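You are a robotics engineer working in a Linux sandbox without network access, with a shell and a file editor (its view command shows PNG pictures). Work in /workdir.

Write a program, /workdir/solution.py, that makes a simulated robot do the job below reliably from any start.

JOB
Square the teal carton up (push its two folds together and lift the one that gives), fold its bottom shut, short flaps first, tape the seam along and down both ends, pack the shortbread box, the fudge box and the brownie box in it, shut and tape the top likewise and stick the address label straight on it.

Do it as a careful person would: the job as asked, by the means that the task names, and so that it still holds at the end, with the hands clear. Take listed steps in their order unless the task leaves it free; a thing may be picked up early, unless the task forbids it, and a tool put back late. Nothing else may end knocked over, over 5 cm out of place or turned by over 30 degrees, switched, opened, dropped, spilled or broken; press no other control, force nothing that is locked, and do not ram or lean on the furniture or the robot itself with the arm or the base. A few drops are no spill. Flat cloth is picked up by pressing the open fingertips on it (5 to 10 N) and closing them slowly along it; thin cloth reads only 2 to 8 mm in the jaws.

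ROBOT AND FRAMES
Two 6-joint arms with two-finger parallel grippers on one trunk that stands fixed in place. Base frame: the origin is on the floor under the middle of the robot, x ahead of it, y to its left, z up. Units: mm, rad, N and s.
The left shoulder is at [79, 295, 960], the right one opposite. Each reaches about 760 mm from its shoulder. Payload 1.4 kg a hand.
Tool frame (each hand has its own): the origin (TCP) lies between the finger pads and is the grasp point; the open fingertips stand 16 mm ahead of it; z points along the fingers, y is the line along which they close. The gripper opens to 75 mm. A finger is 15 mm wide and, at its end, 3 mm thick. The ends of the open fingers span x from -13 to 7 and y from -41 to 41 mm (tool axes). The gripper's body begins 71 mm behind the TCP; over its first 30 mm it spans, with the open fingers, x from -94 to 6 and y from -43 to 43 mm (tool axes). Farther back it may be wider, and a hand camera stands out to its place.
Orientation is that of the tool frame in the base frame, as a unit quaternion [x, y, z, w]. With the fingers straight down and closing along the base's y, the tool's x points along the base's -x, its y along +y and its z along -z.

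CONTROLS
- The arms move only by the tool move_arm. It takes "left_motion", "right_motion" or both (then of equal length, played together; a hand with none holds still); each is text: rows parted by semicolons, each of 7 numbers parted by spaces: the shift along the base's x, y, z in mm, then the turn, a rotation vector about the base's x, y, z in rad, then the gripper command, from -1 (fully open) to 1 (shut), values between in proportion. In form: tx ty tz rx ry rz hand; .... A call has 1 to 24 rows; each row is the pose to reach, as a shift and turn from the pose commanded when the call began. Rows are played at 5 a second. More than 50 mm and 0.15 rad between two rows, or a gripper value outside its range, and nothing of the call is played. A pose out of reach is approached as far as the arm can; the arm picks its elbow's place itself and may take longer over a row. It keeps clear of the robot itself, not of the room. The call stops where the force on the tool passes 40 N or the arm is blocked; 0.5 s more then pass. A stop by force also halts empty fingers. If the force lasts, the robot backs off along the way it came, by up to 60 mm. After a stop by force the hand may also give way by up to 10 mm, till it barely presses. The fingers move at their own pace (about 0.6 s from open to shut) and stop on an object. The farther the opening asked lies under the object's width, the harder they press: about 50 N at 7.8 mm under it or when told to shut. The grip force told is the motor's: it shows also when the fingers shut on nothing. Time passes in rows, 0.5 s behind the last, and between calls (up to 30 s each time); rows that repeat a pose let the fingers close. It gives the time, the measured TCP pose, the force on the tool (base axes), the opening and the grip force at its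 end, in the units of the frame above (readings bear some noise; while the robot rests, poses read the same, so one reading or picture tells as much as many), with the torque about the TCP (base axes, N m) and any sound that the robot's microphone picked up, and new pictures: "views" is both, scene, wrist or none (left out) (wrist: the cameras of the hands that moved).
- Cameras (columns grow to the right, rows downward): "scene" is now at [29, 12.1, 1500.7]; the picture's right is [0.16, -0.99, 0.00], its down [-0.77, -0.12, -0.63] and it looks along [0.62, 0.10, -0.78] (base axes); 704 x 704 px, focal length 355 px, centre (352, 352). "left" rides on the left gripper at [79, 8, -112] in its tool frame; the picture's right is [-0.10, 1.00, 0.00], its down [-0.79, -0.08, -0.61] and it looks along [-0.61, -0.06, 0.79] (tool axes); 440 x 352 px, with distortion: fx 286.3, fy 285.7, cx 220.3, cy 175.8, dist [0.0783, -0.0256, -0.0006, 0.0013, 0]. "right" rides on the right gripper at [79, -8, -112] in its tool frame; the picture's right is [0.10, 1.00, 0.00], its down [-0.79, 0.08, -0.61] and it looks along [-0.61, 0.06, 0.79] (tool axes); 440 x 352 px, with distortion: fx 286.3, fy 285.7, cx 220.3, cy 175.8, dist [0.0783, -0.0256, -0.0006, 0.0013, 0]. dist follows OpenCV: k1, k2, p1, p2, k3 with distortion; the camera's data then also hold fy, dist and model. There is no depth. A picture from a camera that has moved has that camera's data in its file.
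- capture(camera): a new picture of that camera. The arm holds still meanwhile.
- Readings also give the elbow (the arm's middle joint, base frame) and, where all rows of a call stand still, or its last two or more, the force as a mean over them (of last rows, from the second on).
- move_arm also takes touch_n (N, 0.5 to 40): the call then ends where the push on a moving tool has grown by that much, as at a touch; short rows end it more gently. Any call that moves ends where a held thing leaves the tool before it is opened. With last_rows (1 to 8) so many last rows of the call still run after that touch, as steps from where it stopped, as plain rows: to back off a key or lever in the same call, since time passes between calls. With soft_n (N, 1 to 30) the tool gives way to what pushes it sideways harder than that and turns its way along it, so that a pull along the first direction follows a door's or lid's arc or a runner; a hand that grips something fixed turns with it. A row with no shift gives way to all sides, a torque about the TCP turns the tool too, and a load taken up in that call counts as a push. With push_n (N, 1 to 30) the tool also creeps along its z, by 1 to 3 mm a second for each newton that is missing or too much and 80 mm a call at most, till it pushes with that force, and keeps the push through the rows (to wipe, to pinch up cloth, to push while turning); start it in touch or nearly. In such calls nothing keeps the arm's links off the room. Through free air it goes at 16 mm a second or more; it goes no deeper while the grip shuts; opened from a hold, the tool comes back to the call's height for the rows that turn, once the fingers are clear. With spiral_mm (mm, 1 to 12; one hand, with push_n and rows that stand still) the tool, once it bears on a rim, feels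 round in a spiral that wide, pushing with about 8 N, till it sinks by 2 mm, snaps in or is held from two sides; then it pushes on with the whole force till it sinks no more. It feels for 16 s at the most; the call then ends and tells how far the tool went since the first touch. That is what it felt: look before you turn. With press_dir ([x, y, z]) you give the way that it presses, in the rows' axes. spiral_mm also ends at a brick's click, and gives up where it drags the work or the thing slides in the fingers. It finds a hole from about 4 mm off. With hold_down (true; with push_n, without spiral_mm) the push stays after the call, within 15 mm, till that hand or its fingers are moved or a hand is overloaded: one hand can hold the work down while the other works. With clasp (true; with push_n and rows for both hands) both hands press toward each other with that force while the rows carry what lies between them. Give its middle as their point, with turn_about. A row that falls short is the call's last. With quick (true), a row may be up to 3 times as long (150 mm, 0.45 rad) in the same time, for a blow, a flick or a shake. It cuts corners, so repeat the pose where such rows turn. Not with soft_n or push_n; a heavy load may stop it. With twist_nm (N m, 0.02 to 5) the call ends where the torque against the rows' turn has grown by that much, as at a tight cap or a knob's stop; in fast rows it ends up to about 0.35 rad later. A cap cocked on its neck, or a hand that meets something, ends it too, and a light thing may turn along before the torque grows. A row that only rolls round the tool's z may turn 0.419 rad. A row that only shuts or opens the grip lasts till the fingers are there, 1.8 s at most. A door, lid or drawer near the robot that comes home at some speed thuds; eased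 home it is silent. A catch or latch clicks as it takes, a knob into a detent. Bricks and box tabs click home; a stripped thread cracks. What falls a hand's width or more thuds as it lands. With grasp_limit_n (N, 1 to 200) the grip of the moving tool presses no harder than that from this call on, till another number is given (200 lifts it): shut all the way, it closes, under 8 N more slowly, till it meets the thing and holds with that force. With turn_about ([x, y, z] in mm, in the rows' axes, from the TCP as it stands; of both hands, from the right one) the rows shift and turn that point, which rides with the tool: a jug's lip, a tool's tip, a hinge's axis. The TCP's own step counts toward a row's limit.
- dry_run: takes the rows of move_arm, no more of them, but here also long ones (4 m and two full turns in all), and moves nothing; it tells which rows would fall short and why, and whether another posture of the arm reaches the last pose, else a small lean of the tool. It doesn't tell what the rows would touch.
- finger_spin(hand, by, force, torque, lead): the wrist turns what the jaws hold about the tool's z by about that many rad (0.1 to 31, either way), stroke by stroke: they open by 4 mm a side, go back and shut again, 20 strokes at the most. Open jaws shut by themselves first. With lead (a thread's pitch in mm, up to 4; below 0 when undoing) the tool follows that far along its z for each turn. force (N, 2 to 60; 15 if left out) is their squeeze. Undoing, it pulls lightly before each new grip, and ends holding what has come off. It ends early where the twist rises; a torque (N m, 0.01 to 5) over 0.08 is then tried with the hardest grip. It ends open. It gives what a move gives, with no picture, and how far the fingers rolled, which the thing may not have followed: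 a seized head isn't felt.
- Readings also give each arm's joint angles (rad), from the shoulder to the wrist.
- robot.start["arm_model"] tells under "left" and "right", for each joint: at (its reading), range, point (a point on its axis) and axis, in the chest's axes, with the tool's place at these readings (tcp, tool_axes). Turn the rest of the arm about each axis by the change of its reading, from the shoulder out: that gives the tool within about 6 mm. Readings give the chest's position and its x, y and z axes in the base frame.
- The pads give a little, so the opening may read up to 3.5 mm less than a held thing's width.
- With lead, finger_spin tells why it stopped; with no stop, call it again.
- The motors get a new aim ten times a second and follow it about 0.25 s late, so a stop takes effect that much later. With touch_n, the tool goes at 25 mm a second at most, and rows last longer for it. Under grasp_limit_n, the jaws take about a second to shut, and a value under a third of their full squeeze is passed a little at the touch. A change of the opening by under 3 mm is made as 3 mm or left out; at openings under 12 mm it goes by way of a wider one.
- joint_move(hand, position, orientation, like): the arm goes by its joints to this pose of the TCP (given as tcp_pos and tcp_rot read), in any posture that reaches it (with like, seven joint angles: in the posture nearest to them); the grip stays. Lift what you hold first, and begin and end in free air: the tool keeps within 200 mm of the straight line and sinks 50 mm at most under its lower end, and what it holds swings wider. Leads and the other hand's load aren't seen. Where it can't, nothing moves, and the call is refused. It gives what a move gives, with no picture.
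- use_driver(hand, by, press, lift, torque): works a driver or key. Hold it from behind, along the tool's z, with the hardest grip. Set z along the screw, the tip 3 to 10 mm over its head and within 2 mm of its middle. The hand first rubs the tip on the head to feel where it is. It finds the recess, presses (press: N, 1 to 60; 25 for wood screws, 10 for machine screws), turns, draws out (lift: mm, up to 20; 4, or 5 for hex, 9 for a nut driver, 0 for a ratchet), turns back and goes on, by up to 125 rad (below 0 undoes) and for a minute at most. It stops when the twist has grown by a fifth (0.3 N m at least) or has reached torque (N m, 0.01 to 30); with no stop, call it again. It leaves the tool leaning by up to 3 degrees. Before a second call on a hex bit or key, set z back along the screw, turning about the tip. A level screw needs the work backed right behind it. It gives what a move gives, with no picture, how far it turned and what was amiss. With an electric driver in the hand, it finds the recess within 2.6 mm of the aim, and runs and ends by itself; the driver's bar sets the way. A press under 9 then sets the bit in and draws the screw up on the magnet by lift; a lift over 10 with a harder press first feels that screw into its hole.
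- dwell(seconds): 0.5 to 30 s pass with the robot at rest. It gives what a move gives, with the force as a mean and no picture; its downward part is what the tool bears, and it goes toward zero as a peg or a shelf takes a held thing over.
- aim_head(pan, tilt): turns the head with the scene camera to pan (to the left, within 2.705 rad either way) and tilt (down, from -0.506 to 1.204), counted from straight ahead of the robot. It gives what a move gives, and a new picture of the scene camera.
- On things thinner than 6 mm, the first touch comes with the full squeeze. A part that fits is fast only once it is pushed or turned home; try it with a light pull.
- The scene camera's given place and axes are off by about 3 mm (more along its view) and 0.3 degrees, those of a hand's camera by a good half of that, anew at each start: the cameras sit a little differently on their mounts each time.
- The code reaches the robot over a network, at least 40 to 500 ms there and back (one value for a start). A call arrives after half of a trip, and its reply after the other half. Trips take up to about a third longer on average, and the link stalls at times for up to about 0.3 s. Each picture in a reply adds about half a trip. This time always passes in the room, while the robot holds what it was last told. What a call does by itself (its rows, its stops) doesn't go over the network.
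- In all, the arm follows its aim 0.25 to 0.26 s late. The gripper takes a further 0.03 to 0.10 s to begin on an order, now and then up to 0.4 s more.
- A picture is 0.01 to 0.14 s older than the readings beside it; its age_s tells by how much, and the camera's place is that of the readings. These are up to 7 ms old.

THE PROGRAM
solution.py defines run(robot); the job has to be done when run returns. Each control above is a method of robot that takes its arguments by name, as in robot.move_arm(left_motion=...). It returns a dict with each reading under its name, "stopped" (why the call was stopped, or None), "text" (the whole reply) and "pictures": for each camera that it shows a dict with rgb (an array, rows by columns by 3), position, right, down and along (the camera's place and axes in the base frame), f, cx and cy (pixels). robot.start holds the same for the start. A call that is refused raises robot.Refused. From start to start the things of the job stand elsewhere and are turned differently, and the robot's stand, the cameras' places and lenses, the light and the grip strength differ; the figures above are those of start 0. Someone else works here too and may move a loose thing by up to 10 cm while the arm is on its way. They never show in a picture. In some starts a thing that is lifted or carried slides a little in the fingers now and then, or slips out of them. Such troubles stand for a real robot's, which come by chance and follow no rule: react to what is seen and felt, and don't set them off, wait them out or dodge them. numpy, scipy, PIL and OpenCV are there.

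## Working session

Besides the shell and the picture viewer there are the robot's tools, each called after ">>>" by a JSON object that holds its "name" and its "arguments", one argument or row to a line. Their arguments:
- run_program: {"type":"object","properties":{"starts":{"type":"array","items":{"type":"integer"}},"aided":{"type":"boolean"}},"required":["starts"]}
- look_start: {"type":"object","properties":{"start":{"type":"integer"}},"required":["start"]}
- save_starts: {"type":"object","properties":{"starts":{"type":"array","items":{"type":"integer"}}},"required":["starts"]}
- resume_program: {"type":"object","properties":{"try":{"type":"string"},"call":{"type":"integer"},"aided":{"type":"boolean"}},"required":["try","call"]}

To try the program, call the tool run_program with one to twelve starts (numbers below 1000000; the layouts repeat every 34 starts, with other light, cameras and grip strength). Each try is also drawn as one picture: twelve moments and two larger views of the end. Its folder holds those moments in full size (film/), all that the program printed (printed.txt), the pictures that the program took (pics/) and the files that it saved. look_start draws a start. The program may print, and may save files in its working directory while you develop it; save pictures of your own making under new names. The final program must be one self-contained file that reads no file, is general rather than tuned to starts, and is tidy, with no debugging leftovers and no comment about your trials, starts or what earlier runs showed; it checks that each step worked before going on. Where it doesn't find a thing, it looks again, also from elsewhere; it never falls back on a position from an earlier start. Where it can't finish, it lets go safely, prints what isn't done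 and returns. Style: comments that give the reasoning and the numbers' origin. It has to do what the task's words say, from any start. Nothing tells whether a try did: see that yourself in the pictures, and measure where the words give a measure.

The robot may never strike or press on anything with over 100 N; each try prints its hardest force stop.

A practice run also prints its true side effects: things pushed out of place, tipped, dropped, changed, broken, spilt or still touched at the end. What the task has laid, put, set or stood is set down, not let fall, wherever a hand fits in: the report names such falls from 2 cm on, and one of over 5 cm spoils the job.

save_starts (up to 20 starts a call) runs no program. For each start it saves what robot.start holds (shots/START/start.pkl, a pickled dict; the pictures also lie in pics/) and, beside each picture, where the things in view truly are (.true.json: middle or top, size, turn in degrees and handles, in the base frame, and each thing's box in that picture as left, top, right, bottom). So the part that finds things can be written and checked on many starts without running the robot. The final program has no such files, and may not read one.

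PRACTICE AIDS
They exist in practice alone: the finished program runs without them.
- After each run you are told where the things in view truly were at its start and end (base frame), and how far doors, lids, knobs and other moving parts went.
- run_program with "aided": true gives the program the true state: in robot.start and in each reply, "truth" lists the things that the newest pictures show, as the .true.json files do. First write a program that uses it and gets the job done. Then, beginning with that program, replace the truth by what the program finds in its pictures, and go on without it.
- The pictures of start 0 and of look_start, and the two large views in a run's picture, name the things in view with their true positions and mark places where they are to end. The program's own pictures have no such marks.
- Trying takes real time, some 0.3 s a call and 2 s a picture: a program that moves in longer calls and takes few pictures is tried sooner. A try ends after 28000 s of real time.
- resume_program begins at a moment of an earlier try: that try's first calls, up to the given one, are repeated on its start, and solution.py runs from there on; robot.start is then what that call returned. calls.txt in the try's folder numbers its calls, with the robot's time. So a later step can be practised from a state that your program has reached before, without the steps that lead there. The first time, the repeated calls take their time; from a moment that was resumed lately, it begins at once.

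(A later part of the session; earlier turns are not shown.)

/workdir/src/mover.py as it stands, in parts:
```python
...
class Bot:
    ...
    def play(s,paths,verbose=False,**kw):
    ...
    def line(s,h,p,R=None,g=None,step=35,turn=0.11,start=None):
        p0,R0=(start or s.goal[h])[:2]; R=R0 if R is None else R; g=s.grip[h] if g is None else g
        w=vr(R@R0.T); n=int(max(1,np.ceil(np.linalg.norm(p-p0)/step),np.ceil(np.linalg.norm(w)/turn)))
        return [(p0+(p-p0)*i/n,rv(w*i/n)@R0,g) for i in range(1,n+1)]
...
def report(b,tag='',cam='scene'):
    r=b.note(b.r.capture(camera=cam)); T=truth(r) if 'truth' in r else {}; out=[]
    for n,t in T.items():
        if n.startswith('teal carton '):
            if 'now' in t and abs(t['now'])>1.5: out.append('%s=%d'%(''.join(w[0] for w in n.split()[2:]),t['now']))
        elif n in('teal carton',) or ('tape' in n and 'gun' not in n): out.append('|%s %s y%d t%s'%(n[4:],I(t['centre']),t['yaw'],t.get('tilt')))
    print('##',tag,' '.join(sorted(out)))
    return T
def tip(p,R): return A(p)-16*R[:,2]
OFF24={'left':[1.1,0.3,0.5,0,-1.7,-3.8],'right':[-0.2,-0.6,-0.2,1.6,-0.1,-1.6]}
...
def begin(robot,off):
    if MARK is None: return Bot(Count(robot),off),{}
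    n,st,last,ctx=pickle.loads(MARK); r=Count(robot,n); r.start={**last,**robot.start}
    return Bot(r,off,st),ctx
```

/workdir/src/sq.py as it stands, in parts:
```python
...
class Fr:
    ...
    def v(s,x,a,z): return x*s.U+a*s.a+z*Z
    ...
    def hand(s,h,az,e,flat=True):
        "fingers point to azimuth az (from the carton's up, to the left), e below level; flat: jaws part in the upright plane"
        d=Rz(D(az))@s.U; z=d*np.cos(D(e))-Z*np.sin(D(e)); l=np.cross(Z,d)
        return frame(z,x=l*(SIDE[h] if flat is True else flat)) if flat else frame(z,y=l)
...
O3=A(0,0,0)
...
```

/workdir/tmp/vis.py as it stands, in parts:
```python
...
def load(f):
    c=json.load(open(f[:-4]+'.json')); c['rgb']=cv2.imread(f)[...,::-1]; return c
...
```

```bash
cd /workdir; cat src/mover.py; cat src/gun.py; cat src/sq.py; cat src/e7.py; cat tmp/mk.sh
```

```text
FRIC=A(4.5,13,10,11,9,8)/1000
KP=A(80,80,80,10,10,10)
def jac(h,q,at):
    R=Rz(q[0]); _,T,(S,E,P,W)=fk(h,q); R4=R@rv([0,q[1]+q[2]-np.pi/2+q[3],0])
    ax=np.array([Z,R[:,1],R[:,1],R[:,1],R4[:,2],T[:,2]]); pt=np.array([A(60,300*SIDE[h],960),S,E,P,W,W])
    return np.vstack([np.cross(ax,(at-pt)/1000).T,ax.T])
I=lambda v: ','.join('%d'%round(x) for x in v)
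class Bot:
    warn_gap=10; strict=True
    def __init__(s,robot,off=None,state=None):
        s.r=robot; s.last=dict(robot.start); s.cmd={}; s.grip={}; s.goal={}; s.dir={}; s.bias={}; s.qd={}
        s.off={h:np.radians(off[h]) if off else np.zeros(6) for h in SIDE}
        for h in SIDE:
            s.cmd[h]=s.readpose(h); s.grip[h]=-1. if s.last[h+'_grip_width']>73 else 1.
            s.dir[h]=np.zeros(6); s.bias[h]=np.zeros(6); s.goal[h]=s.pose(h); s.qd[h]=s.q(h)
        if state: s.__dict__.update(state)
        s.n=0
    def state(s): return {k:getattr(s,k) for k in('cmd','grip','goal','dir','bias','qd')}
    def readpose(s,h): return A(s.last[h+'_tcp_pos']),Rot.from_quat(s.last[h+'_tcp_rot']).as_matrix()
    def q(s,h): return readq(h,s.last[h+'_joint angles'])+s.off[h]
    def pose(s,h): return fk(h,s.q(h))[:2]
    def note(s,r):
        s.last={**s.last,**r}; return r
    def rows(s,h,path):
        out=[]; d=s.dir[h]; q0=s.qd[h]; pp,Rp=s.cmd[h]
        for p,R,g,*F in path:
            q,m=ik(h,p,R)
            if q is None: raise Exception('unreachable %s %s %s'%(h,p,R[:,2]))
            if m<0: raise Exception('JOINT LIMIT %s %s %s'%(h,p,q))
            d=np.clip(d+(q-q0)/0.003,-1,1); q0=q
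            push=jac(h,q,p+16*R[:,2])[:len(F[0])].T@F[0]/KP if F else 0
            out.append((*fk(h,q-s.off[h]+s.bias[h]+d*FRIC+push)[:2],g,q,d,p,R))
        return out
    def play(s,paths,verbose=False,**kw):
        n=max(len(p) for p in paths.values())
        rows={h:s.rows(h,list(p)+[p[-1]]*(n-len(p))) for h,p in paths.items()}
        i=0
        while i<len(next(iter(rows.values()))):
            prev={h:(rows[h][i-1][:2] if i else s.cmd[h]) for h in rows}
            if any(np.linalg.norm(rows[h][i][0]-prev[h][0])>49 or np.linalg.norm(vr(rows[h][i][1]@prev[h][1].T))>0.148 for h in rows):
                for h in rows:
                    a=rows[h][i]; rows[h].insert(i,((a[0]+prev[h][0])/2,rv(vr(a[1]@prev[h][1].T)/2)@prev[h][1])+a[2:])
            else: i+=1
        n=i
        for i in range(n):
            st=[]
            for h in SIDE:
                a=rows[h][i] if h in rows else s.cmd[h]+(s.grip[h],)
                q,m=ik(h,*a[:2])
                if m<-0.02: raise Exception('command out of range %s row %d %s %s'%(h,i,I(a[0]),q))
                st+=[q,37.5*(1-a[2])]
            g=arm_gap(*st)
            if g<s.warn_gap: print('GUARD row',i,'of',n,'gap',round(g)); break
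        for i in range(0,n,24):
            args={}
            for h,p in rows.items():
                p0,R0=s.cmd[h]
                args[h+'_motion']=';'.join(' '.join('%.4f'%v for v in (*(a[0]-p0),*vr(a[1]@R0.T),a[2])) for a in p[i:i+24])
            k=dict(kw)
            if i+24<n: k.pop('views',None)
            r=s.note(s.r.move_arm(**args,**k))
            for h,p in rows.items():
                a=p[i:i+24][-1]; s.cmd[h]=a[:2]; s.grip[h]=a[2]; s.qd[h]=a[3]; s.dir[h]=a[4]; s.goal[h]=a[5:]
            if verbose: print(r['text'])
            if r['stopped'] or 'out of reach' in r['text']:
                print('STOP',(r['stopped'] or '')[:110])
                for h in paths: s.cmd[h]=s.readpose(h); s.goal[h]=s.pose(h); s.qd[h]=s.q(h); s.dir[h]*=0
                if s.strict: raise Exception(r['stopped'] or [l for l in r['text'].split('\n') if 'reach' in l][0])
                break
        for l in r['text'].split('\n'):
            if l and not l.startswith(('stops so far','left_','right_','chest','head','clock','left joints','right joints','pict','stopped')): print('TEXT',l[:150])
        return r
    def learn(s,h,k=0.7):
        s.bias[h]=s.bias[h]+k*np.clip(s.qd[h]-s.q(h),-0.02,0.02)
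    def line(s,h,p,R=None,g=None,step=35,turn=0.11,start=None):
        p0,R0=(start or s.goal[h])[:2]; R=R0 if R is None else R; g=s.grip[h] if g is None else g
        w=vr(R@R0.T); n=int(max(1,np.ceil(np.linalg.norm(p-p0)/step),np.ceil(np.linalg.norm(w)/turn)))
        return [(p0+(p-p0)*i/n,rv(w*i/n)@R0,g) for i in range(1,n+1)]
    def arc(s,h,p,R,g=None):
        q0=s.qd[h]; q1,m=ik(h,p,R); g=s.grip[h] if g is None else g
        if m<0: print('OUT OF RANGE',h,p,q1,m)
        for n in range(1,99):
            P=[fk(h,q0+(q1-q0)*i/n)[:2] for i in range(n+1)]
            if all(np.linalg.norm(a[0]-b[0])<40 and np.linalg.norm(vr(a[1]@b[1].T))<0.12 for a,b in zip(P,P[1:])): break
        return [(a,b,g) for a,b in P[1:]]
    def go(s,h,p,R=None,g=None,step=35,**kw): return s.play({h:s.line(h,p,R,g,step)},**kw)
    def by(s,h,d,**kw): return s.go(h,s.goal[h][0]+A(d),**kw)
    def jaw(s,h,g,**kw): return s.play({h:[s.goal[h]+(g,)]*4},**kw)
    def show(s,tag='',hs=SIDE):
        o=str(tag)
        for h in hs:
            p,R=s.pose(h); o+=' %s %s e%s F%s'%(h[0].upper(),I(p+16*R[:,2]),I(p-s.goal[h][0]),I(s.last[h+'_force']))
        print(o)
def cam_pose(h,target,along,dist):
    best=None
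    for a in np.arange(0,2*np.pi,0.1):
        C=rv(unit(along)*a)@frame(along,[0.3,0.9,0.1]); R=C@CAMR[h].T; p=target-unit(along)*dist-R@CAMP[h]
        q,m=ik(h,p,R)
        if best is None or m>best[0]: best=(m,p,R)
    return best
def truth(r):
    return {t['name']:t for t in r['truth']}
def report(b,tag='',cam='scene'):
    r=b.note(b.r.capture(camera=cam)); T=truth(r) if 'truth' in r else {}; out=[]
    for n,t in T.items():
        if n.startswith('teal carton '):
            if 'now' in t and abs(t['now'])>1.5: out.append('%s=%d'%(''.join(w[0] for w in n.split()[2:]),t['now']))
        elif n in('teal carton',) or ('tape' in n and 'gun' not in n): out.append('|%s %s y%d t%s'%(n[4:],I(t['centre']),t['yaw'],t.get('tilt')))
    print('##',tag,' '.join(sorted(out)))
    return T
def tip(p,R): return A(p)-16*R[:,2]
OFF24={'left':[1.1,0.3,0.5,0,-1.7,-3.8],'right':[-0.2,-0.6,-0.2,1.6,-0.1,-1.6]}
def boxes_of(T):
    B=dict(TABLE)
    for n,t in T.items():
        if 'size' in t and 'centre' in t and not n.startswith('teal'):
            R=Rz(np.radians(t['yaw'])); c=A(t['centre'])
            if n=='red tape gun':
                B['roll']=(c+R@A(23,6,0),R,A(105,105,58)); B['handle']=(c+R@A(-94,-17,0),R,A(120,22,32)); B['nose']=(c+R@A(125,-10,0),R,A(60,45,58))
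            else: B[n]=(c,R,A(t['size']))
    return B
def warn(tag,p,R,w,B,lim=12):
    c={n:v for n,v in clearance(p,R,w,B,True).items() if v<lim}
    if c: print('CLOSE',tag,c)
class Count:
    def __init__(s,r,n=0): s.r=r; s.n=n; s.start=r.start; s.Refused=r.Refused
    def __getattr__(s,k):
        def f(**kw): s.n+=1; return getattr(s.r,k)(**kw)
        return f
def mark(b,name,**ctx):
    pickle.dump((b.r.n,b.state(),{k:v for k,v in b.last.items() if k.startswith(('left_','right_'))},ctx),open('mark_%s.pkl'%name,'wb')); print('MARK',name,b.r.n)
MARK=None
def begin(robot,off):
    if MARK is None: return Bot(Count(robot),off),{}
    n,st,last,ctx=pickle.loads(MARK); r=Count(robot,n); r.start={**last,**robot.start}
    return Bot(r,off,st),ctx
LAM=np.radians(35)
GT=rv([0,-LAM,0])@DOWN
GP=A(-235+50,29,-20)-16*GT[:,2]
def gunframe(n,t,beta):
    w=np.cross(n,t); u=-n*np.cos(beta)+t*np.sin(beta)
    return np.column_stack([u,np.cross(w,u),w])
def hold(c,G,F=A(0,0,0)): return (c+G@GP,G@GT,1,A(0,0,5)+F)
def roller(b):
    p,R=b.pose('right'); G=R@GT.T; return p-G@GP,G
def pick_gun(b):
    R0=Rz(np.radians(5))@DOWN
    b.play({'right':b.arc('right',A(300,-480,960),R0,g=-0.3)})
    t=truth(b.r.capture(camera='scene'))['red tape gun']; G=Rz(np.radians(t['yaw'])); c=A(t['handles'][0])+G@A(235,-29,0)
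    p,R=hold(c,G)[:2]
    b.go('right',p+A(0,0,70),R); b.go('right',p,R,step=15); b.jaw('right',1)
    b.play({'right':[(p+A(0,0,d),R,1,A(0,0,5*min(1,d/10+.5))) for d in (0,5,10,20,35,50,70,100,130,160)]})
    return c,G
def gun_to(b,c,G,F=A(0,0,0),step=20,turn=0.09,**kw):
    p,R=b.goal['right']; G0=R@GT.T; c0=p-G0@GP; w=vr(G@G0.T)
    n=int(max(1,np.ceil(np.linalg.norm(c-c0)/step),np.ceil(np.linalg.norm(w)/turn)))
    return b.play({'right':[hold(c0+(c-c0)*i/n,rv(w*i/n)@G0,F) for i in range(1,n+1)]},**kw)
def gshow(b,tag):
    c,G=roller(b); p,R=b.goal['right']; G0=R@GT.T
    print(tag,'roller',c.round(0),'err',(c-(p-G0@GP)).round(0),np.degrees(vr(G@G0.T)).round(0),'F',np.round(b.last['right_force']),b.last['right_grip_width'])
def tapes(r):
    for t in r.get('truth',[]):
        if 'tape' in t['name'] or 'strip' in t['name']: print('   ',{k:v for k,v in t.items() if k not in('box','size','foot_top_z')})
D=np.radians
class Fr:
    def __init__(s,c,yaw): s.O=A(c[0],c[1],740); s.a=Rz(yaw)@X; s.U=np.cross(Z,s.a)
    def v(s,x,a,z): return x*s.U+a*s.a+z*Z
    def p(s,x,a,z): return s.O+s.v(x,a,z)
    def loc(s,p): d=p-s.O; return A(d@s.U,d@s.a,d[2])
    def hand(s,h,az,e,flat=True):
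        "fingers point to azimuth az (from the carton's up, to the left), e below level; flat: jaws part in the upright plane"
        d=Rz(D(az))@s.U; z=d*np.cos(D(e))-Z*np.sin(D(e)); l=np.cross(Z,d)
        return frame(z,x=l*(SIDE[h] if flat is True else flat)) if flat else frame(z,y=l)
def tipat(b,h): p,R=b.pose(h); return p+16*R[:,2]
def seg(p0,p1,R0,R1,g,F0,F1,n):
    w=vr(R1@R0.T); out=[]
    for i in range(1,n+1):
        k=i/n; R=rv(w*k)@R0; out.append((tip(p0+(p1-p0)*k,R),R,g,A(F0)+(A(F1)-A(F0))*k))
    return out
O3=A(0,0,0)
def square(b,K):
    Rl=K.hand('left',-70,55,0); pl=K.p(40,0,7)
    def R_(e): return K.hand('right',0,e)
    def low(p,e,w,F):
        R=R_(e); up=R[:,1]*np.sign(R[2,1]); return (tip(p,R)+up*w/2,R,1-w/37.5,F)
    a=135; p0=K.p(-145,a,3)
    b.play({'left':b.arc('left',tip(pl+80*Z,Rl),Rl,g=-1),'right':b.arc('right',*low(p0+80*Z,75,75,O3)[:2],g=-1)})
    b.play({'left':seg(pl+80*Z,pl,Rl,Rl,-1,O3,O3,5)+seg(pl,pl,Rl,Rl,-1,O3,-15*Z,4),'right':[low(p0+z*Z,75,75,O3) for z in (65,50,35,20,10,5,0)]}); b.show('down')
    b.play({'right':[low(K.p(x,a,3),75,75,O3) for x in (-140,-135,-130,-125)]+[low(K.p(-125,a,3),75,75,f*K.U) for f in(2,4,6)]}); b.show('edge')
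    H=K.p(-50.5,a,9)
    def flap(g): return K.v(np.cos(D(g)),0,-np.sin(D(g))),K.v(np.sin(D(g)),0,np.cos(D(g)))
    path=[]
    for g in np.arange(3,52,4):
        r,n=flap(g); e=75-g*0.45; path.append(low(H-75*r+6*R_(e)[:,2],e,75,(6-g/12)*K.U+3*n))
    b.play({'right':path}); b.show('lifted'); report(b); b.note(b.r.capture(camera='right'))
    r,n=flap(50)
    b.play({'right':[low(H-d*r,50,75,2*n) for d in (62,54,46,38,30,22,18)]+[low(H-18*r,50,w,2*n) for w in (65,55,45,35,25,15,5,0,0,0)]},grasp_limit_n=45); b.show('grip'); print(b.last['right_grip_width']); report(b); b.note(b.r.capture(camera='right'))
    R1=K.hand('left',-70,70,-1); R2=K.hand('left',-70,42,-1); p1=K.p(-20,-78,7)
    path=[low(H-18*flap(g)[0],g,0,O3) for g in (46,42,38,35)]
    b.play({'left':seg(pl,pl,Rl,Rl,-1,-15*Z,O3,3)+seg(pl,pl+40*Z,Rl,Rl,-1,O3,O3,2)+seg(pl+40*Z,p1+40*Z,Rl,R1,1,O3,O3,12)+seg(p1+40*Z,p1,R1,R1,1,O3,O3,4)+seg(p1,p1,R1,R1,1,O3,-4*Z,2),'right':path}); b.show('set'); report(b)
    for f0,f1 in ((4,30),(34,60),(64,90),(93,102)):
        L=[];Rr=[]
        for f in np.arange(f0,f1+1,3.5):
            r=K.v(0,np.cos(D(f)),np.sin(D(f))); n=K.v(0,-np.sin(D(f)),np.cos(D(f))); R=rv(vr(R2@R1.T)*min(1,f/80))@R1
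            L.append((tip(K.p(-20,-105,3.5)+28*r+5*n,R),R,1,-4.7*n))
            p=K.p(-50.5,a-150,3.5)+150*r-18*flap(35)[0]
            Rr.append(low(p,35,0,np.r_[4.7*n,np.cross((p-L[-1][0]-16*R[:,2])/1000,-4.7*n)]))
        b.play({'left':L,'right':Rr}); b.show(f); report(b)
    mark(b,'swung',K=K.__dict__,p=p)
    b.r.dwell(seconds=25); report(b,'dwelt')
    b.play({'left':b.line('left',b.goal['left'][0]+K.v(0,-40,40),step=8),'right':[low(p,35,0,O3)]}); report(b)
    b.play({'right':[low(p-4*Z,35,0,O3)[:2]+(g,) for g in(0.8,0.5,0,-0.5,-1,-1,-1)]}); report(b,'open'); b.by('right',-100*flap(35)[0],step=10); report(b,'away')
    b.r.dwell(seconds=10); report(b,'later')
    b.by('left',K.v(-50,-60,100)); b.by('right',K.v(0,150,0))
    T=report(b); t=T['teal carton']; K=Fr(t['centre'],D(t['yaw'])); return K
def run(robot):
    b,_=begin(robot,OFF24)
    t=truth(robot.start)['teal carton']; K=Fr(t['centre'],D(t['yaw']))
    K=square(b,K)
    mark(b,'sq',K=K.__dict__)
#!/bin/bash
# mk.sh [-m markfile] parts...
cd /workdir; M=""; if [ "$1" = "-m" ]; then M=$2; shift 2; fi
cat src/base.py src/mover.py src/gun.py $(for f in "$@"; do echo src/$f.py; done) > solution.py
if [ -n "$M" ]; then python3 -c "print('MARK=%r'%open('$M','rb').read())" >> solution.py; fi
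```

View /workdir/start0/pics/000_scene.png

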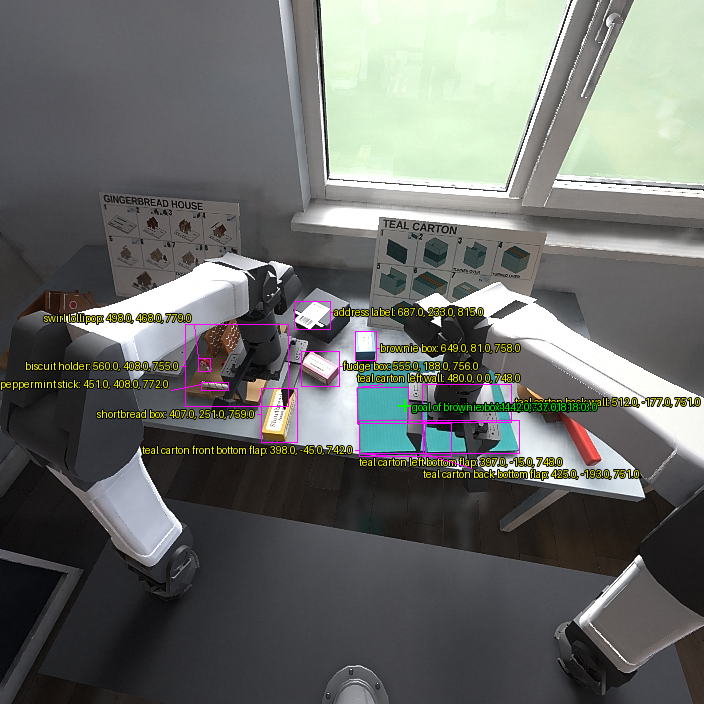

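```bash
cd /workdir; ls runs | tail -5; ls runs/025_start24 runs/025_start24/pics runs/025_start24/film; cat runs/025_start24/printed.txt | tail -40; python3 - <<'E'
import json,glob
f=sorted(glob.glob('shots/24/pics/*scene*.true.json'))[0]
d=json.load(open(f))
for t in (d if isinstance(d,list) else d.get('things',d)): print(t)
E
```

```text
021_start24
022_start24
023_start24
024_start24
025_start24
runs/025_start24:
calls.txt
film
film.png
mark_sq.pkl
mark_swung.pkl
pics
printed.txt
solution.py

runs/025_start24/film:
00_0s.png
01_11s.png
02_11s.png
03_21s.png
04_24s.png
05_29s.png
06_30s.png
07_56s.png
08_61s.png
09_75s.png
10_75s.png
11_78s.png

runs/025_start24/pics:
000_left.json
000_left.png
000_right.json
000_right.png
000_scene.json
000_scene.png
007_scene.json
007_scene.png
008_right.json
008_right.png
010_scene.json
010_scene.png
011_right.json
011_right.png
014_scene.json
014_scene.png
016_scene.json
016_scene.png
018_scene.json
018_scene.png
020_scene.json
020_scene.png
022_scene.json
022_scene.png
025_scene.json
025_scene.png
027_scene.json
027_scene.png
029_scene.json
029_scene.png
031_scene.json
031_scene.png
034_scene.json
034_scene.png
037_scene.json
037_scene.png
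down L 509,-54,747 e-5,1,0 F2,0,15 R 364,-192,753 e-2,-2,1 F-1,1,6
edge L 510,-54,747 e-5,1,0 F2,-1,18 R 388,-190,757 e2,0,4 F-10,-4,3
lifted L 515,-54,747 e0,1,0 F1,0,17 R 406,-194,821 e-4,-4,-5 F1,2,-5
##  bbf=-35 bw=178 lw=2 | carton 481,-56,742 y-87 t0
grip L 520,-54,748 e4,2,1 F2,1,17 R 426,-192,777 e12,-2,13 F0,0,2
3.2
##  bbf=-46 bw=178 lw=2 | carton 486,-56,742 y-85 t0
set L 452,24,745 e-3,1,-2 F-7,2,7 R 416,-193,770 e6,-3,10 F1,0,3
##  bbf=-32 bw=178 lw=2 | carton 484,-57,742 y-85 t0
28.5 L 456,28,758 e1,0,-3 F6,-1,2 R 417,-170,840 e7,2,14 F0,-5,-7
##  bbf=-32 bw=151 lw=28 | carton 488,-55,743 y-87 t1
58.5 L 459,40,767 e3,1,-3 F8,-1,-2 R 417,-114,897 e7,4,15 F-3,-7,-1
##  bbf=-30 bw=122 lw=58 rw=58 | carton 490,-53,743 y-87 t1
88.5 L 450,48,773 e-4,-6,2 F3,1,0 R 414,-21,922 e4,21,17 F-4,-8,3
##  bbf=-30 bw=77 lw=102 rw=102 | carton 495,-63,747 y-87 t3
100.0 L 450,50,775 e-5,-9,5 F3,0,1 R 411,12,915 e1,25,13 F-2,-6,1
##  bbf=-31 bw=60 lw=119 rw=119 | carton 494,-67,750 y-87 t4
MARK swung 19
## dwelt bbf=-31 bw=59 lw=120 rw=120 | carton 494,-67,751 y-87 t5
##  bbf=-32 bw=75 lw=104 rw=104 | carton 493,-64,742 y-89 t0
## open bbf=-17 bw=107 lw=72 | carton 492,-54,742 y-93 t0
## away bbf=-17 bw=107 lw=72 | carton 492,-54,742 y-93 t0
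## later bbf=-17 bw=107 lw=72 | carton 492,-54,742 y-93 t0
##  bbf=-17 bw=107 lw=72 | carton 492,-54,742 y-93 t0
MARK sq 32
{'name': 'teal carton', 'centre': [475.0, -55.0, 742.0], 'size': [210.0, 101.0, 4.0], 'yaw': -90.0, 'tilt': 0, 'foot_top_z': [740.0, 743.0]}
{'name': 'shortbread box', 'centre': [335.0, 226.0, 759.0], 'size': [120.0, 50.0, 38.0], 'yaw': 105.0, 'tilt': 0, 'foot_top_z': [740.0, 778.0], 'box': [274, 381, 322, 406]}
{'name': 'teal carton inside', 'top': [430.0, -55.0, 818.0], 'size': [198.0, 138.0], 'yaw': -90.0}
{'name': 'fudge box', 'centre': [483.0, 241.0, 756.0], 'size': [90.0, 48.0, 32.0], 'yaw': 157.0, 'tilt': 0, 'foot_top_z': [740.0, 772.0], 'box': [292, 333, 320, 365]}
{'name': 'brownie box', 'centre': [641.0, -105.0, 758.0], 'size': [75.0, 52.0, 36.0], 'yaw': -86.0, 'tilt': 0, 'foot_top_z': [740.0, 776.0], 'box': [417, 313, 444, 335]}
{'name': 'address label', 'centre': [593.0, 195.0, 815.0], 'size': [56.0, 90.0, 0.0], 'yaw': -90.0, 'tilt': 0, 'foot_top_z': [814.0, 816.0], 'box': [319, 297, 344, 322]}
{'name': 'teal carton back bottom flap', 'centre': [386.0, -205.0, 751.0], 'handles': [[356.0, -239.0, 751.0]], 'moves': 'turns', 'axis': [0.0, -1.0, 0.0], 'pivot': [424.0, -205.0, 751.0], 'now': 0.0, 'shut_open': [90.0, 0.0], 'box': [422, 387, 503, 427]}
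{'name': 'teal carton front bottom flap', 'centre': [386.0, -55.0, 742.0], 'handles': [[356.0, -21.0, 742.0]], 'moves': 'turns', 'axis': [0.0, 1.0, 0.0], 'pivot': [424.0, -55.0, 742.0], 'now': 0.0, 'shut_open': [90.0, 0.0], 'box': [365, 388, 442, 418]}
{'name': 'teal carton left bottom flap', 'centre': [390.0, -25.0, 748.0], 'handles': [[360.0, -49.0, 749.0]], 'moves': 'turns', 'axis': [0.0, -1.0, 0.03], 'pivot': [428.0, -25.0, 748.0], 'now': 0.0, 'shut_open': [90.0, 0.0], 'box': [366, 377, 422, 411]}
{'name': 'teal carton back wall', 'centre': [475.0, -205.0, 751.0], 'moves': 'turns', 'axis': [-1.0, 0.0, 0.0], 'pivot': [475.0, -310.0, 749.0], 'now': 178.0, 'shut_open': [90.0, 0.0], 'box': [422, 355, 503, 401]}
{'name': 'swirl lollipop', 'centre': [448.0, 408.0, 779.0], 'size': [28.0, 10.0, 66.0], 'yaw': -90.0, 'tilt': 0, 'foot_top_z': [746.0, 812.0], 'box': [242, 337, 252, 348]}
{'name': 'peppermint stick', 'centre': [401.0, 408.0, 772.0], 'size': [12.0, 12.0, 110.0], 'yaw': 0.0, 'tilt': 90, 'foot_top_z': [765.0, 779.0], 'box': [224, 354, 262, 364]}
{'name': 'teal carton left wall', 'centre': [475.0, -25.0, 748.0], 'moves': 'turns', 'axis': [-1.0, 0.0, 0.0], 'pivot': [475.0, -100.0, 749.0], 'now': 2.0, 'shut_open': [90.0, 0.0], 'box': [369, 349, 425, 386]}
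{'name': 'teal carton back top flap', 'centre': [564.0, -205.0, 751.0], 'handles': [[594.0, -205.0, 751.0]], 'moves': 'turns', 'axis': [0.0, 1.0, 0.0], 'pivot': [526.0, -205.0, 751.0], 'now': 0.0, 'shut_open': [90.0, 0.0], 'box': [426, 335, 451, 360]}
{'name': 'green-dotted tree biscuit', 'centre': [555.0, 386.0, 783.0], 'size': [60.0, 6.0, 75.0], 'yaw': 0.0, 'tilt': 0, 'foot_top_z': [746.0, 821.0], 'box': [263, 306, 274, 327]}
{'name': 'label feeder', 'centre': [631.0, 195.0, 777.0], 'size': [120.0, 118.0, 75.0], 'yaw': -90.0, 'tilt': 0, 'foot_top_z': [740.0, 815.0], 'box': [317, 284, 357, 330]}
```

```bash
cd /workdir; cat runs/025_start24/calls.txt | cut -c1-110 | sed -n 15,26p; cat > src/e9.py <<'E'
def run(robot):
    b,c=begin(robot,OFF24); K=Fr([0,0],0); K.__dict__.update(c['K']); p=c['p']
    def R_(e): return K.hand('right',0,e)
    def low(p,e,w,F):
        R=R_(e); up=R[:,1]*np.sign(R[2,1]); return (tip(p,R)+up*w/2,R,1-w/37.5,F)
    report(b,'start')
    for i in range(DW): b.r.dwell(seconds=30)
    b.play({'left':b.line('left',b.goal['left'][0]+K.v(0,-40,40),step=8),'right':[low(p,35,0,O3)]}); report(b)
    b.play({'right':[low(p-4*Z,35,0,O3)[:2]+(g,) for g in(0.8,0.5,0,-0.5,-1,-1,-1)]}); report(b,'open')
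DW=0
E
tmp/mk.sh -m runs/025_start24/mark_swung.pkl sq e9
```

```text
15 26.6 s capture
16 28.9 s move_arm
17 29.0 s capture
18 30.2 s move_arm
19 30.3 s capture
20 56.0 s dwell
21 56.1 s capture
22 58.6 s move_arm
23 58.7 s capture
24 61.2 s move_arm
25 61.3 s capture
26 64.2 s move_arm
```

>>> {"name": "resume_program", "arguments": {
  "try": "025_start24",
  "call": 19,
  "aided": true
}}

```text
start 24: the program ran to its end; ended at 36 s after 5 calls; force stops 0; side effects: oc carton left bottom is still touched; picture: runs/026_start24/film.png
truly, at the start (base frame, mm): teal carton middle [475.0, -55.0, 742.0], turned -90.0 degrees; shortbread box middle [335.0, 226.0, 759.0], turned 105.0 degrees; teal carton inside top [430.0, -55.0, 818.0], turned -90.0 degrees; fudge box middle [483.0, 241.0, 756.0], turned 157.0 degrees; brownie box middle [641.0, -105.0, 758.0], turned -86.0 degrees; address label middle [593.0, 195.0, 815.0], turned -90.0 degrees; teal carton back bottom flap middle [386.0, -205.0, 751.0], turned to 0.0 degrees (shut 90.0, open 0.0); teal carton front bottom flap middle [386.0, -55.0, 742.0], turned to 0.0 degrees (shut 90.0, open 0.0); teal carton left bottom flap middle [390.0, -25.0, 748.0], turned to 0.0 degrees (shut 90.0, open 0.0); teal carton back wall middle [475.0, -205.0, 751.0], turned to 178.0 degrees (shut 90.0, open 0.0); swirl lollipop middle [448.0, 408.0, 779.0], turned -90.0 degrees; peppermint stick middle [401.0, 408.0, 772.0], turned 0.0 degrees; teal carton left wall middle [475.0, -25.0, 748.0], turned to 2.0 degrees (shut 90.0, open 0.0); teal carton back top flap middle [564.0, -205.0, 751.0], turned to 0.0 degrees (shut 90.0, open 0.0); green-dotted tree biscuit middle [555.0, 386.0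, 783.0], turned 0.0 degrees; label feeder middle [631.0, 195.0, 777.0], turned -90.0 degrees
truly, at the end (base frame, mm): teal carton middle [490.0, -36.0, 742.0], turned -96.0 degrees; shortbread box middle [335.0, 226.0, 759.0], turned 105.0 degrees; teal carton inside top [445.0, -32.0, 818.0], turned -96.0 degrees; fudge box middle [483.0, 241.0, 756.0], turned 157.0 degrees; brownie box middle [650.0, -104.0, 758.0], turned -87.0 degrees; address label middle [593.0, 195.0, 815.0], turned -90.0 degrees; teal carton left bottom flap middle [411.0, 29.0, 802.0], turned to 0.1 degrees (shut 90.0, open 0.0); teal carton left wall middle [495.0, 21.0, 802.0], turned to 49.3 degrees (shut 90.0, open 0.0); teal carton back bottom flap middle [395.0, -125.0, 873.0], turned to -21.8 degrees (shut 90.0, open 0.0); teal carton back wall middle [480.0, -133.0, 859.0], turned to 130.7 degrees (shut 90.0, open 0.0); teal carton front bottom flap middle [401.0, -27.0, 742.0], turned to 0.8 degrees (shut 90.0, open 0.0); teal carton left top flap middle [580.0, 13.0, 802.0], turned to 0.2 degrees (shut 90.0, open 0.0); label feeder middle [631.0, 195.0, 777.0], turned -90.0 degrees; teal carton back top flap middle [569.0, -142.0, 859.0], turned to -0.0 degrees (shut 90.0, open 0.0); teal carton front top flap middle [578.0, -45.0, 742.0], turned to 1.1 degrees (shut 90.0, open 0.0); green-dotted tree biscuit middle [555.0, 386.0, 783.0], turned 0.0 degrees
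truly, parts that move: teal carton back bottom flap turns from 90 (shut) to 0 (open) degrees: 0 at the start, -46.9 to 0.1 on the way, -21.8 at the end; teal carton front bottom flap turns from 90 (shut) to 0 (open) degrees: 0 at the start, 0 to 0.8 on the way, 0.8 at the end; teal carton left bottom flap turns from 90 (shut) to 0 (open) degrees: 0 at the start, 0 to 0.1 on the way, 0.1 at the end; teal carton back wall turns from 90 (shut) to 0 (open) degrees: 178 at the start, 60.8 to 178 on the way, 130.7 at the end; teal carton left wall turns from 90 (shut) to 0 (open) degrees: 2 at the start, 2 to 119.2 on the way, 49.3 at the end; teal carton back top flap turns from 90 (shut) to 0 (open) degrees: 0 at the start, 0 to 0 on the way, -0 at the end; teal carton left top flap turns from 90 (shut) to 0 (open) degrees: 0 at the start, 0 to 0.3 on the way, 0.2 at the end; teal carton front top flap turns from 90 (shut) to 0 (open) degrees: 0 at the start, 0 to 1.3 on the way, 1.1 at the end
## start bbf=-31 bw=60 lw=119 rw=119 | carton 494,-67,750 y-87 t4
##  bbf=-32 bw=76 lw=103 rw=103 | carton 493,-61,742 y-89 t0
## open bbf=-21 bw=130 lw=49 | carton 490,-36,742 y-96 t0
```

```bash
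cd /workdir; sed -i 's/^DW=0/DW=3/' src/e9.py; tmp/mk.sh -m runs/025_start24/mark_swung.pkl sq e9
```

```text
(no output)
```

>>> {"name": "resume_program", "arguments": {
  "try": "025_start24",
  "call": 19,
  "aided": true
}}

```text
start 24: the program ran to its end; ended at 127 s after 8 calls; force stops 0; side effects: none; picture: runs/027_start24/film.png
truly, at the start (base frame, mm): teal carton middle [475.0, -55.0, 742.0], turned -90.0 degrees; shortbread box middle [335.0, 226.0, 759.0], turned 105.0 degrees; teal carton inside top [430.0, -55.0, 818.0], turned -90.0 degrees; fudge box middle [483.0, 241.0, 756.0], turned 157.0 degrees; brownie box middle [641.0, -105.0, 758.0], turned -86.0 degrees; address label middle [593.0, 195.0, 815.0], turned -90.0 degrees; teal carton back bottom flap middle [386.0, -205.0, 751.0], turned to 0.0 degrees (shut 90.0, open 0.0); teal carton front bottom flap middle [386.0, -55.0, 742.0], turned to 0.0 degrees (shut 90.0, open 0.0); teal carton left bottom flap middle [390.0, -25.0, 748.0], turned to 0.0 degrees (shut 90.0, open 0.0); teal carton back wall middle [475.0, -205.0, 751.0], turned to 178.0 degrees (shut 90.0, open 0.0); swirl lollipop middle [448.0, 408.0, 779.0], turned -90.0 degrees; peppermint stick middle [401.0, 408.0, 772.0], turned 0.0 degrees; teal carton left wall middle [475.0, -25.0, 748.0], turned to 2.0 degrees (shut 90.0, open 0.0); teal carton back top flap middle [564.0, -205.0, 751.0], turned to 0.0 degrees (shut 90.0, open 0.0); green-dotted tree biscuit middle [555.0, 386.0, 783.0], turned 0.0 degrees; label feeder middle [631.0, 195.0, 777.0], turned -90.0 degrees
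truly, at the end (base frame, mm): teal carton middle [492.0, -54.0, 742.0], turned -93.0 degrees; shortbread box middle [335.0, 226.0, 759.0], turned 105.0 degrees; teal carton inside top [448.0, -51.0, 818.0], turned -93.0 degrees; fudge box middle [483.0, 241.0, 756.0], turned 157.0 degrees; address label middle [593.0, 195.0, 815.0], turned -90.0 degrees; teal carton back bottom flap middle [403.0, -92.0, 901.0], turned to -17.5 degrees (shut 90.0, open 0.0); teal carton left bottom flap middle [412.0, 36.0, 816.0], turned to 0.0 degrees (shut 90.0, open 0.0); teal carton left wall middle [497.0, 31.0, 816.0], turned to 73.2 degrees (shut 90.0, open 0.0); teal carton back wall middle [490.0, -97.0, 889.0], turned to 106.8 degrees (shut 90.0, open 0.0); teal carton left top flap middle [582.0, 26.0, 816.0], turned to 0.2 degrees (shut 90.0, open 0.0); teal carton front bottom flap middle [403.0, -49.0, 742.0], turned to 0.0 degrees (shut 90.0, open 0.0); teal carton right bottom flap middle [400.0, -177.0, 815.0], turned to 0.0 degrees (shut 90.0, open 0.0); teal carton back top flap middle [578.0, -102.0, 889.0], turned to -0.0 degrees (shut 90.0, open 0.0); teal carton right wall middle [485.0, -182.0, 815.0], turned to 73.2 degrees (shut 90.0, open 0.0); label feeder middle [631.0, 195.0, 777.0], turned -90.0 degrees; green-dotted tree biscuit middle [555.0, 386.0, 783.0], turned 0.0 degrees
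truly, parts that move: teal carton back bottom flap turns from 90 (shut) to 0 (open) degrees: 0 at the start, -32.5 to 0 on the way, -17.5 at the end; teal carton front bottom flap turns from 90 (shut) to 0 (open) degrees: 0 at the start, 0 to 0 on the way, 0 at the end; teal carton left bottom flap turns from 90 (shut) to 0 (open) degrees: 0 at the start, 0 to 0 on the way, 0 at the end; teal carton back wall turns from 90 (shut) to 0 (open) degrees: 178 at the start, 58.9 to 178 on the way, 106.8 at the end; teal carton left wall turns from 90 (shut) to 0 (open) degrees: 2 at the start, 2 to 121.1 on the way, 73.2 at the end; teal carton back top flap turns from 90 (shut) to 0 (open) degrees: 0 at the start, 0 to 0 on the way, -0 at the end; teal carton left top flap turns from 90 (shut) to 0 (open) degrees: 0.2 at the start, 0.2 to 0.2 on the way, 0.2 at the end; teal carton right bottom flap turns from 90 (shut) to 0 (open) degrees: 0 at the start, 0 to 0 on the way, 0 at the end
## start bbf=-31 bw=60 lw=119 rw=119 | carton 494,-67,750 y-87 t4
##  bbf=-32 bw=74 lw=105 rw=105 | carton 493,-64,742 y-89 t0
## open bbf=-17 bw=106 lw=73 rw=73 | carton 492,-54,742 y-93 t0
```

```bash
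cd /workdir; for d in runs/0*; do if grep -q pick_gun $d/solution.py 2>/dev/null; then echo $d $(ls $d/pics/*right.png | wc -l) $(tail -c 300 $d/solution.py | grep -c gun); fi; done; ls tmp/*.png; grep -l -i "gun" runs/*/printed.txt
```

```text
runs/017_start24 1 5
runs/018_start24 1 0
runs/019_start24 1 0
runs/020_start24 1 0
runs/021_start24 1 0
runs/022_start24 3 0
runs/023_start24 1 0
runs/024_start24 3 0
runs/025_start24 3 0
runs/026_start24 0 0
runs/027_start24 0 0
tmp/a.png
tmp/m0.png
tmp/m1.png
tmp/m2.png
tmp/s.png
runs/004_start19/printed.txt
runs/007_start6/printed.txt
runs/008_start6/printed.txt
runs/010_start24/printed.txt
runs/011_start24/printed.txt
runs/012_start24/printed.txt
runs/013_start24/printed.txt
runs/014_start24/printed.txt
runs/017_start24/printed.txt
runs/018_start24/printed.txtls: cannot access 'runs/026_start24/pics/*right.png': No such file or directory
ls: cannot access 'runs/027_start24/pics/*right.png': No such file or directory
```

```bash
cd /workdir; for n in 004_start19 007_start6 008_start6 010_start24 011_start24; do echo $n $(ls runs/$n/pics | grep png | tr '\n' ' '); done; cat tmp/sheet.py; cat tmp/vis.py
```

```text
004_start19 000_left.png 000_right.png 000_scene.png 001_right.png 002_right.png 003_right.png 007_right.png 009_left.png 011_left.png 013_left.png 014_left.png 016_left.png 017_scene.png
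007_start6 000_left.png 000_right.png 000_scene.png 002_scene.png
008_start6 000_left.png 000_right.png 000_scene.png 002_scene.png 014_scene.png 016_scene.png 018_scene.png 020_scene.png 022_scene.png 024_scene.png 026_scene.png 028_scene.png 030_scene.png 032_scene.png 034_scene.png 037_scene.png
010_start24 000_left.png 000_right.png 000_scene.png 007_left.png 007_right.png 007_scene.png 009_scene.png 011_scene.png 013_scene.png 015_scene.png 017_scene.png 019_scene.png 021_scene.png 023_scene.png 025_scene.png 027_scene.png 030_scene.png
011_start24 000_left.png 000_right.png 000_scene.png 006_scene.png 014_scene.png 016_scene.png 018_scene.png 020_scene.png 026_scene.png 028_scene.png 030_scene.png 032_scene.png 038_scene.png 040_scene.png 042_scene.png 044_scene.png 050_scene.png 052_scene.png 054_scene.png 056_scene.png
import sys,cv2,numpy as np
out=sys.argv[1]; cols=int(sys.argv[2]); sc=float(sys.argv[3]); ims=[]
for f in sys.argv[4:]:
    im=cv2.imread(f); im=cv2.resize(im,None,fx=sc,fy=sc,interpolation=cv2.INTER_CUBIC if sc>1 else cv2.INTER_AREA)
    cv2.putText(im,f.split('/')[-1][:-4],(4,16),0,0.55,(0,255,255),2); ims.append(im)
H=max(i.shape[0] for i in ims);W=max(i.shape[1] for i in ims)
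ims=[cv2.copyMakeBorder(i,0,H-i.shape[0],0,W-i.shape[1],0) for i in ims]
while len(ims)%cols: ims.append(ims[0]*0)
cv2.imwrite(out,np.vstack([np.hstack(ims[i:i+cols]) for i in range(0,len(ims),cols)]))
import json,cv2,numpy as np
def load(f):
    c=json.load(open(f[:-4]+'.json')); c['rgb']=cv2.imread(f)[...,::-1]; return c
def proj(c,P):
    P=np.asarray(P,float); d=P-np.array(c['position']); z=d@np.array(c['along'])
    x=d@np.array(c['right'])/z; y=d@np.array(c['down'])/z
    if 'dist' in c:
        k1,k2,p1,p2,k3=c['dist']; r=x*x+y*y; s=1+k1*r+k2*r*r
        x,y=x*s+2*p1*x*y+p2*(r+2*x*x),y*s+p1*(r+2*y*y)+2*p2*x*y
    return np.stack([c['cx']+c['f']*x,c['cy']+c.get('fy',c['f'])*y],-1)
def rect(c,O,U,V,ur,vr_,s=3,grid=20,gamma=1.0):
    u=np.arange(ur[0],ur[1],1/s); v=np.arange(vr_[0],vr_[1],1/s)
    P=np.array(O)+u[None,:,None]*np.array(U)+v[:,None,None]*np.array(V)
    q=proj(c,P).astype('float32')-0.5
    im=cv2.remap(np.ascontiguousarray(c['rgb'][...,::-1]),q[...,0],q[...,1],cv2.INTER_CUBIC)
    im=(255*(im/255.)**gamma).astype('uint8')
    if grid:
        o=im.copy()
        for a in range(int(np.ceil(ur[0]/grid))*grid,ur[1],grid):
            cv2.line(o,(int((a-ur[0])*s),0),(int((a-ur[0])*s),9999),(0,255,0),1); cv2.putText(im,str(a),(int((a-ur[0])*s)+2,12),0,0.4,(0,255,255),1)
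        for a in range(int(np.ceil(vr_[0]/grid))*grid,vr_[1],grid):
            cv2.line(o,(0,int((a-vr_[0])*s)),(9999,int((a-vr_[0])*s)),(0,255,0),1); cv2.putText(im,str(a),(2,int((a-vr_[0])*s)-2),0,0.4,(0,255,255),1)
        im=cv2.addWeighted(im,0.75,o,0.25,0)
    return im
```

```bash
cd /workdir; python3 tmp/sheet.py tmp/s.png 2 1.3 runs/004_start19/pics/00{1,2,3,7}_right.png
```

```text
(no output)
```

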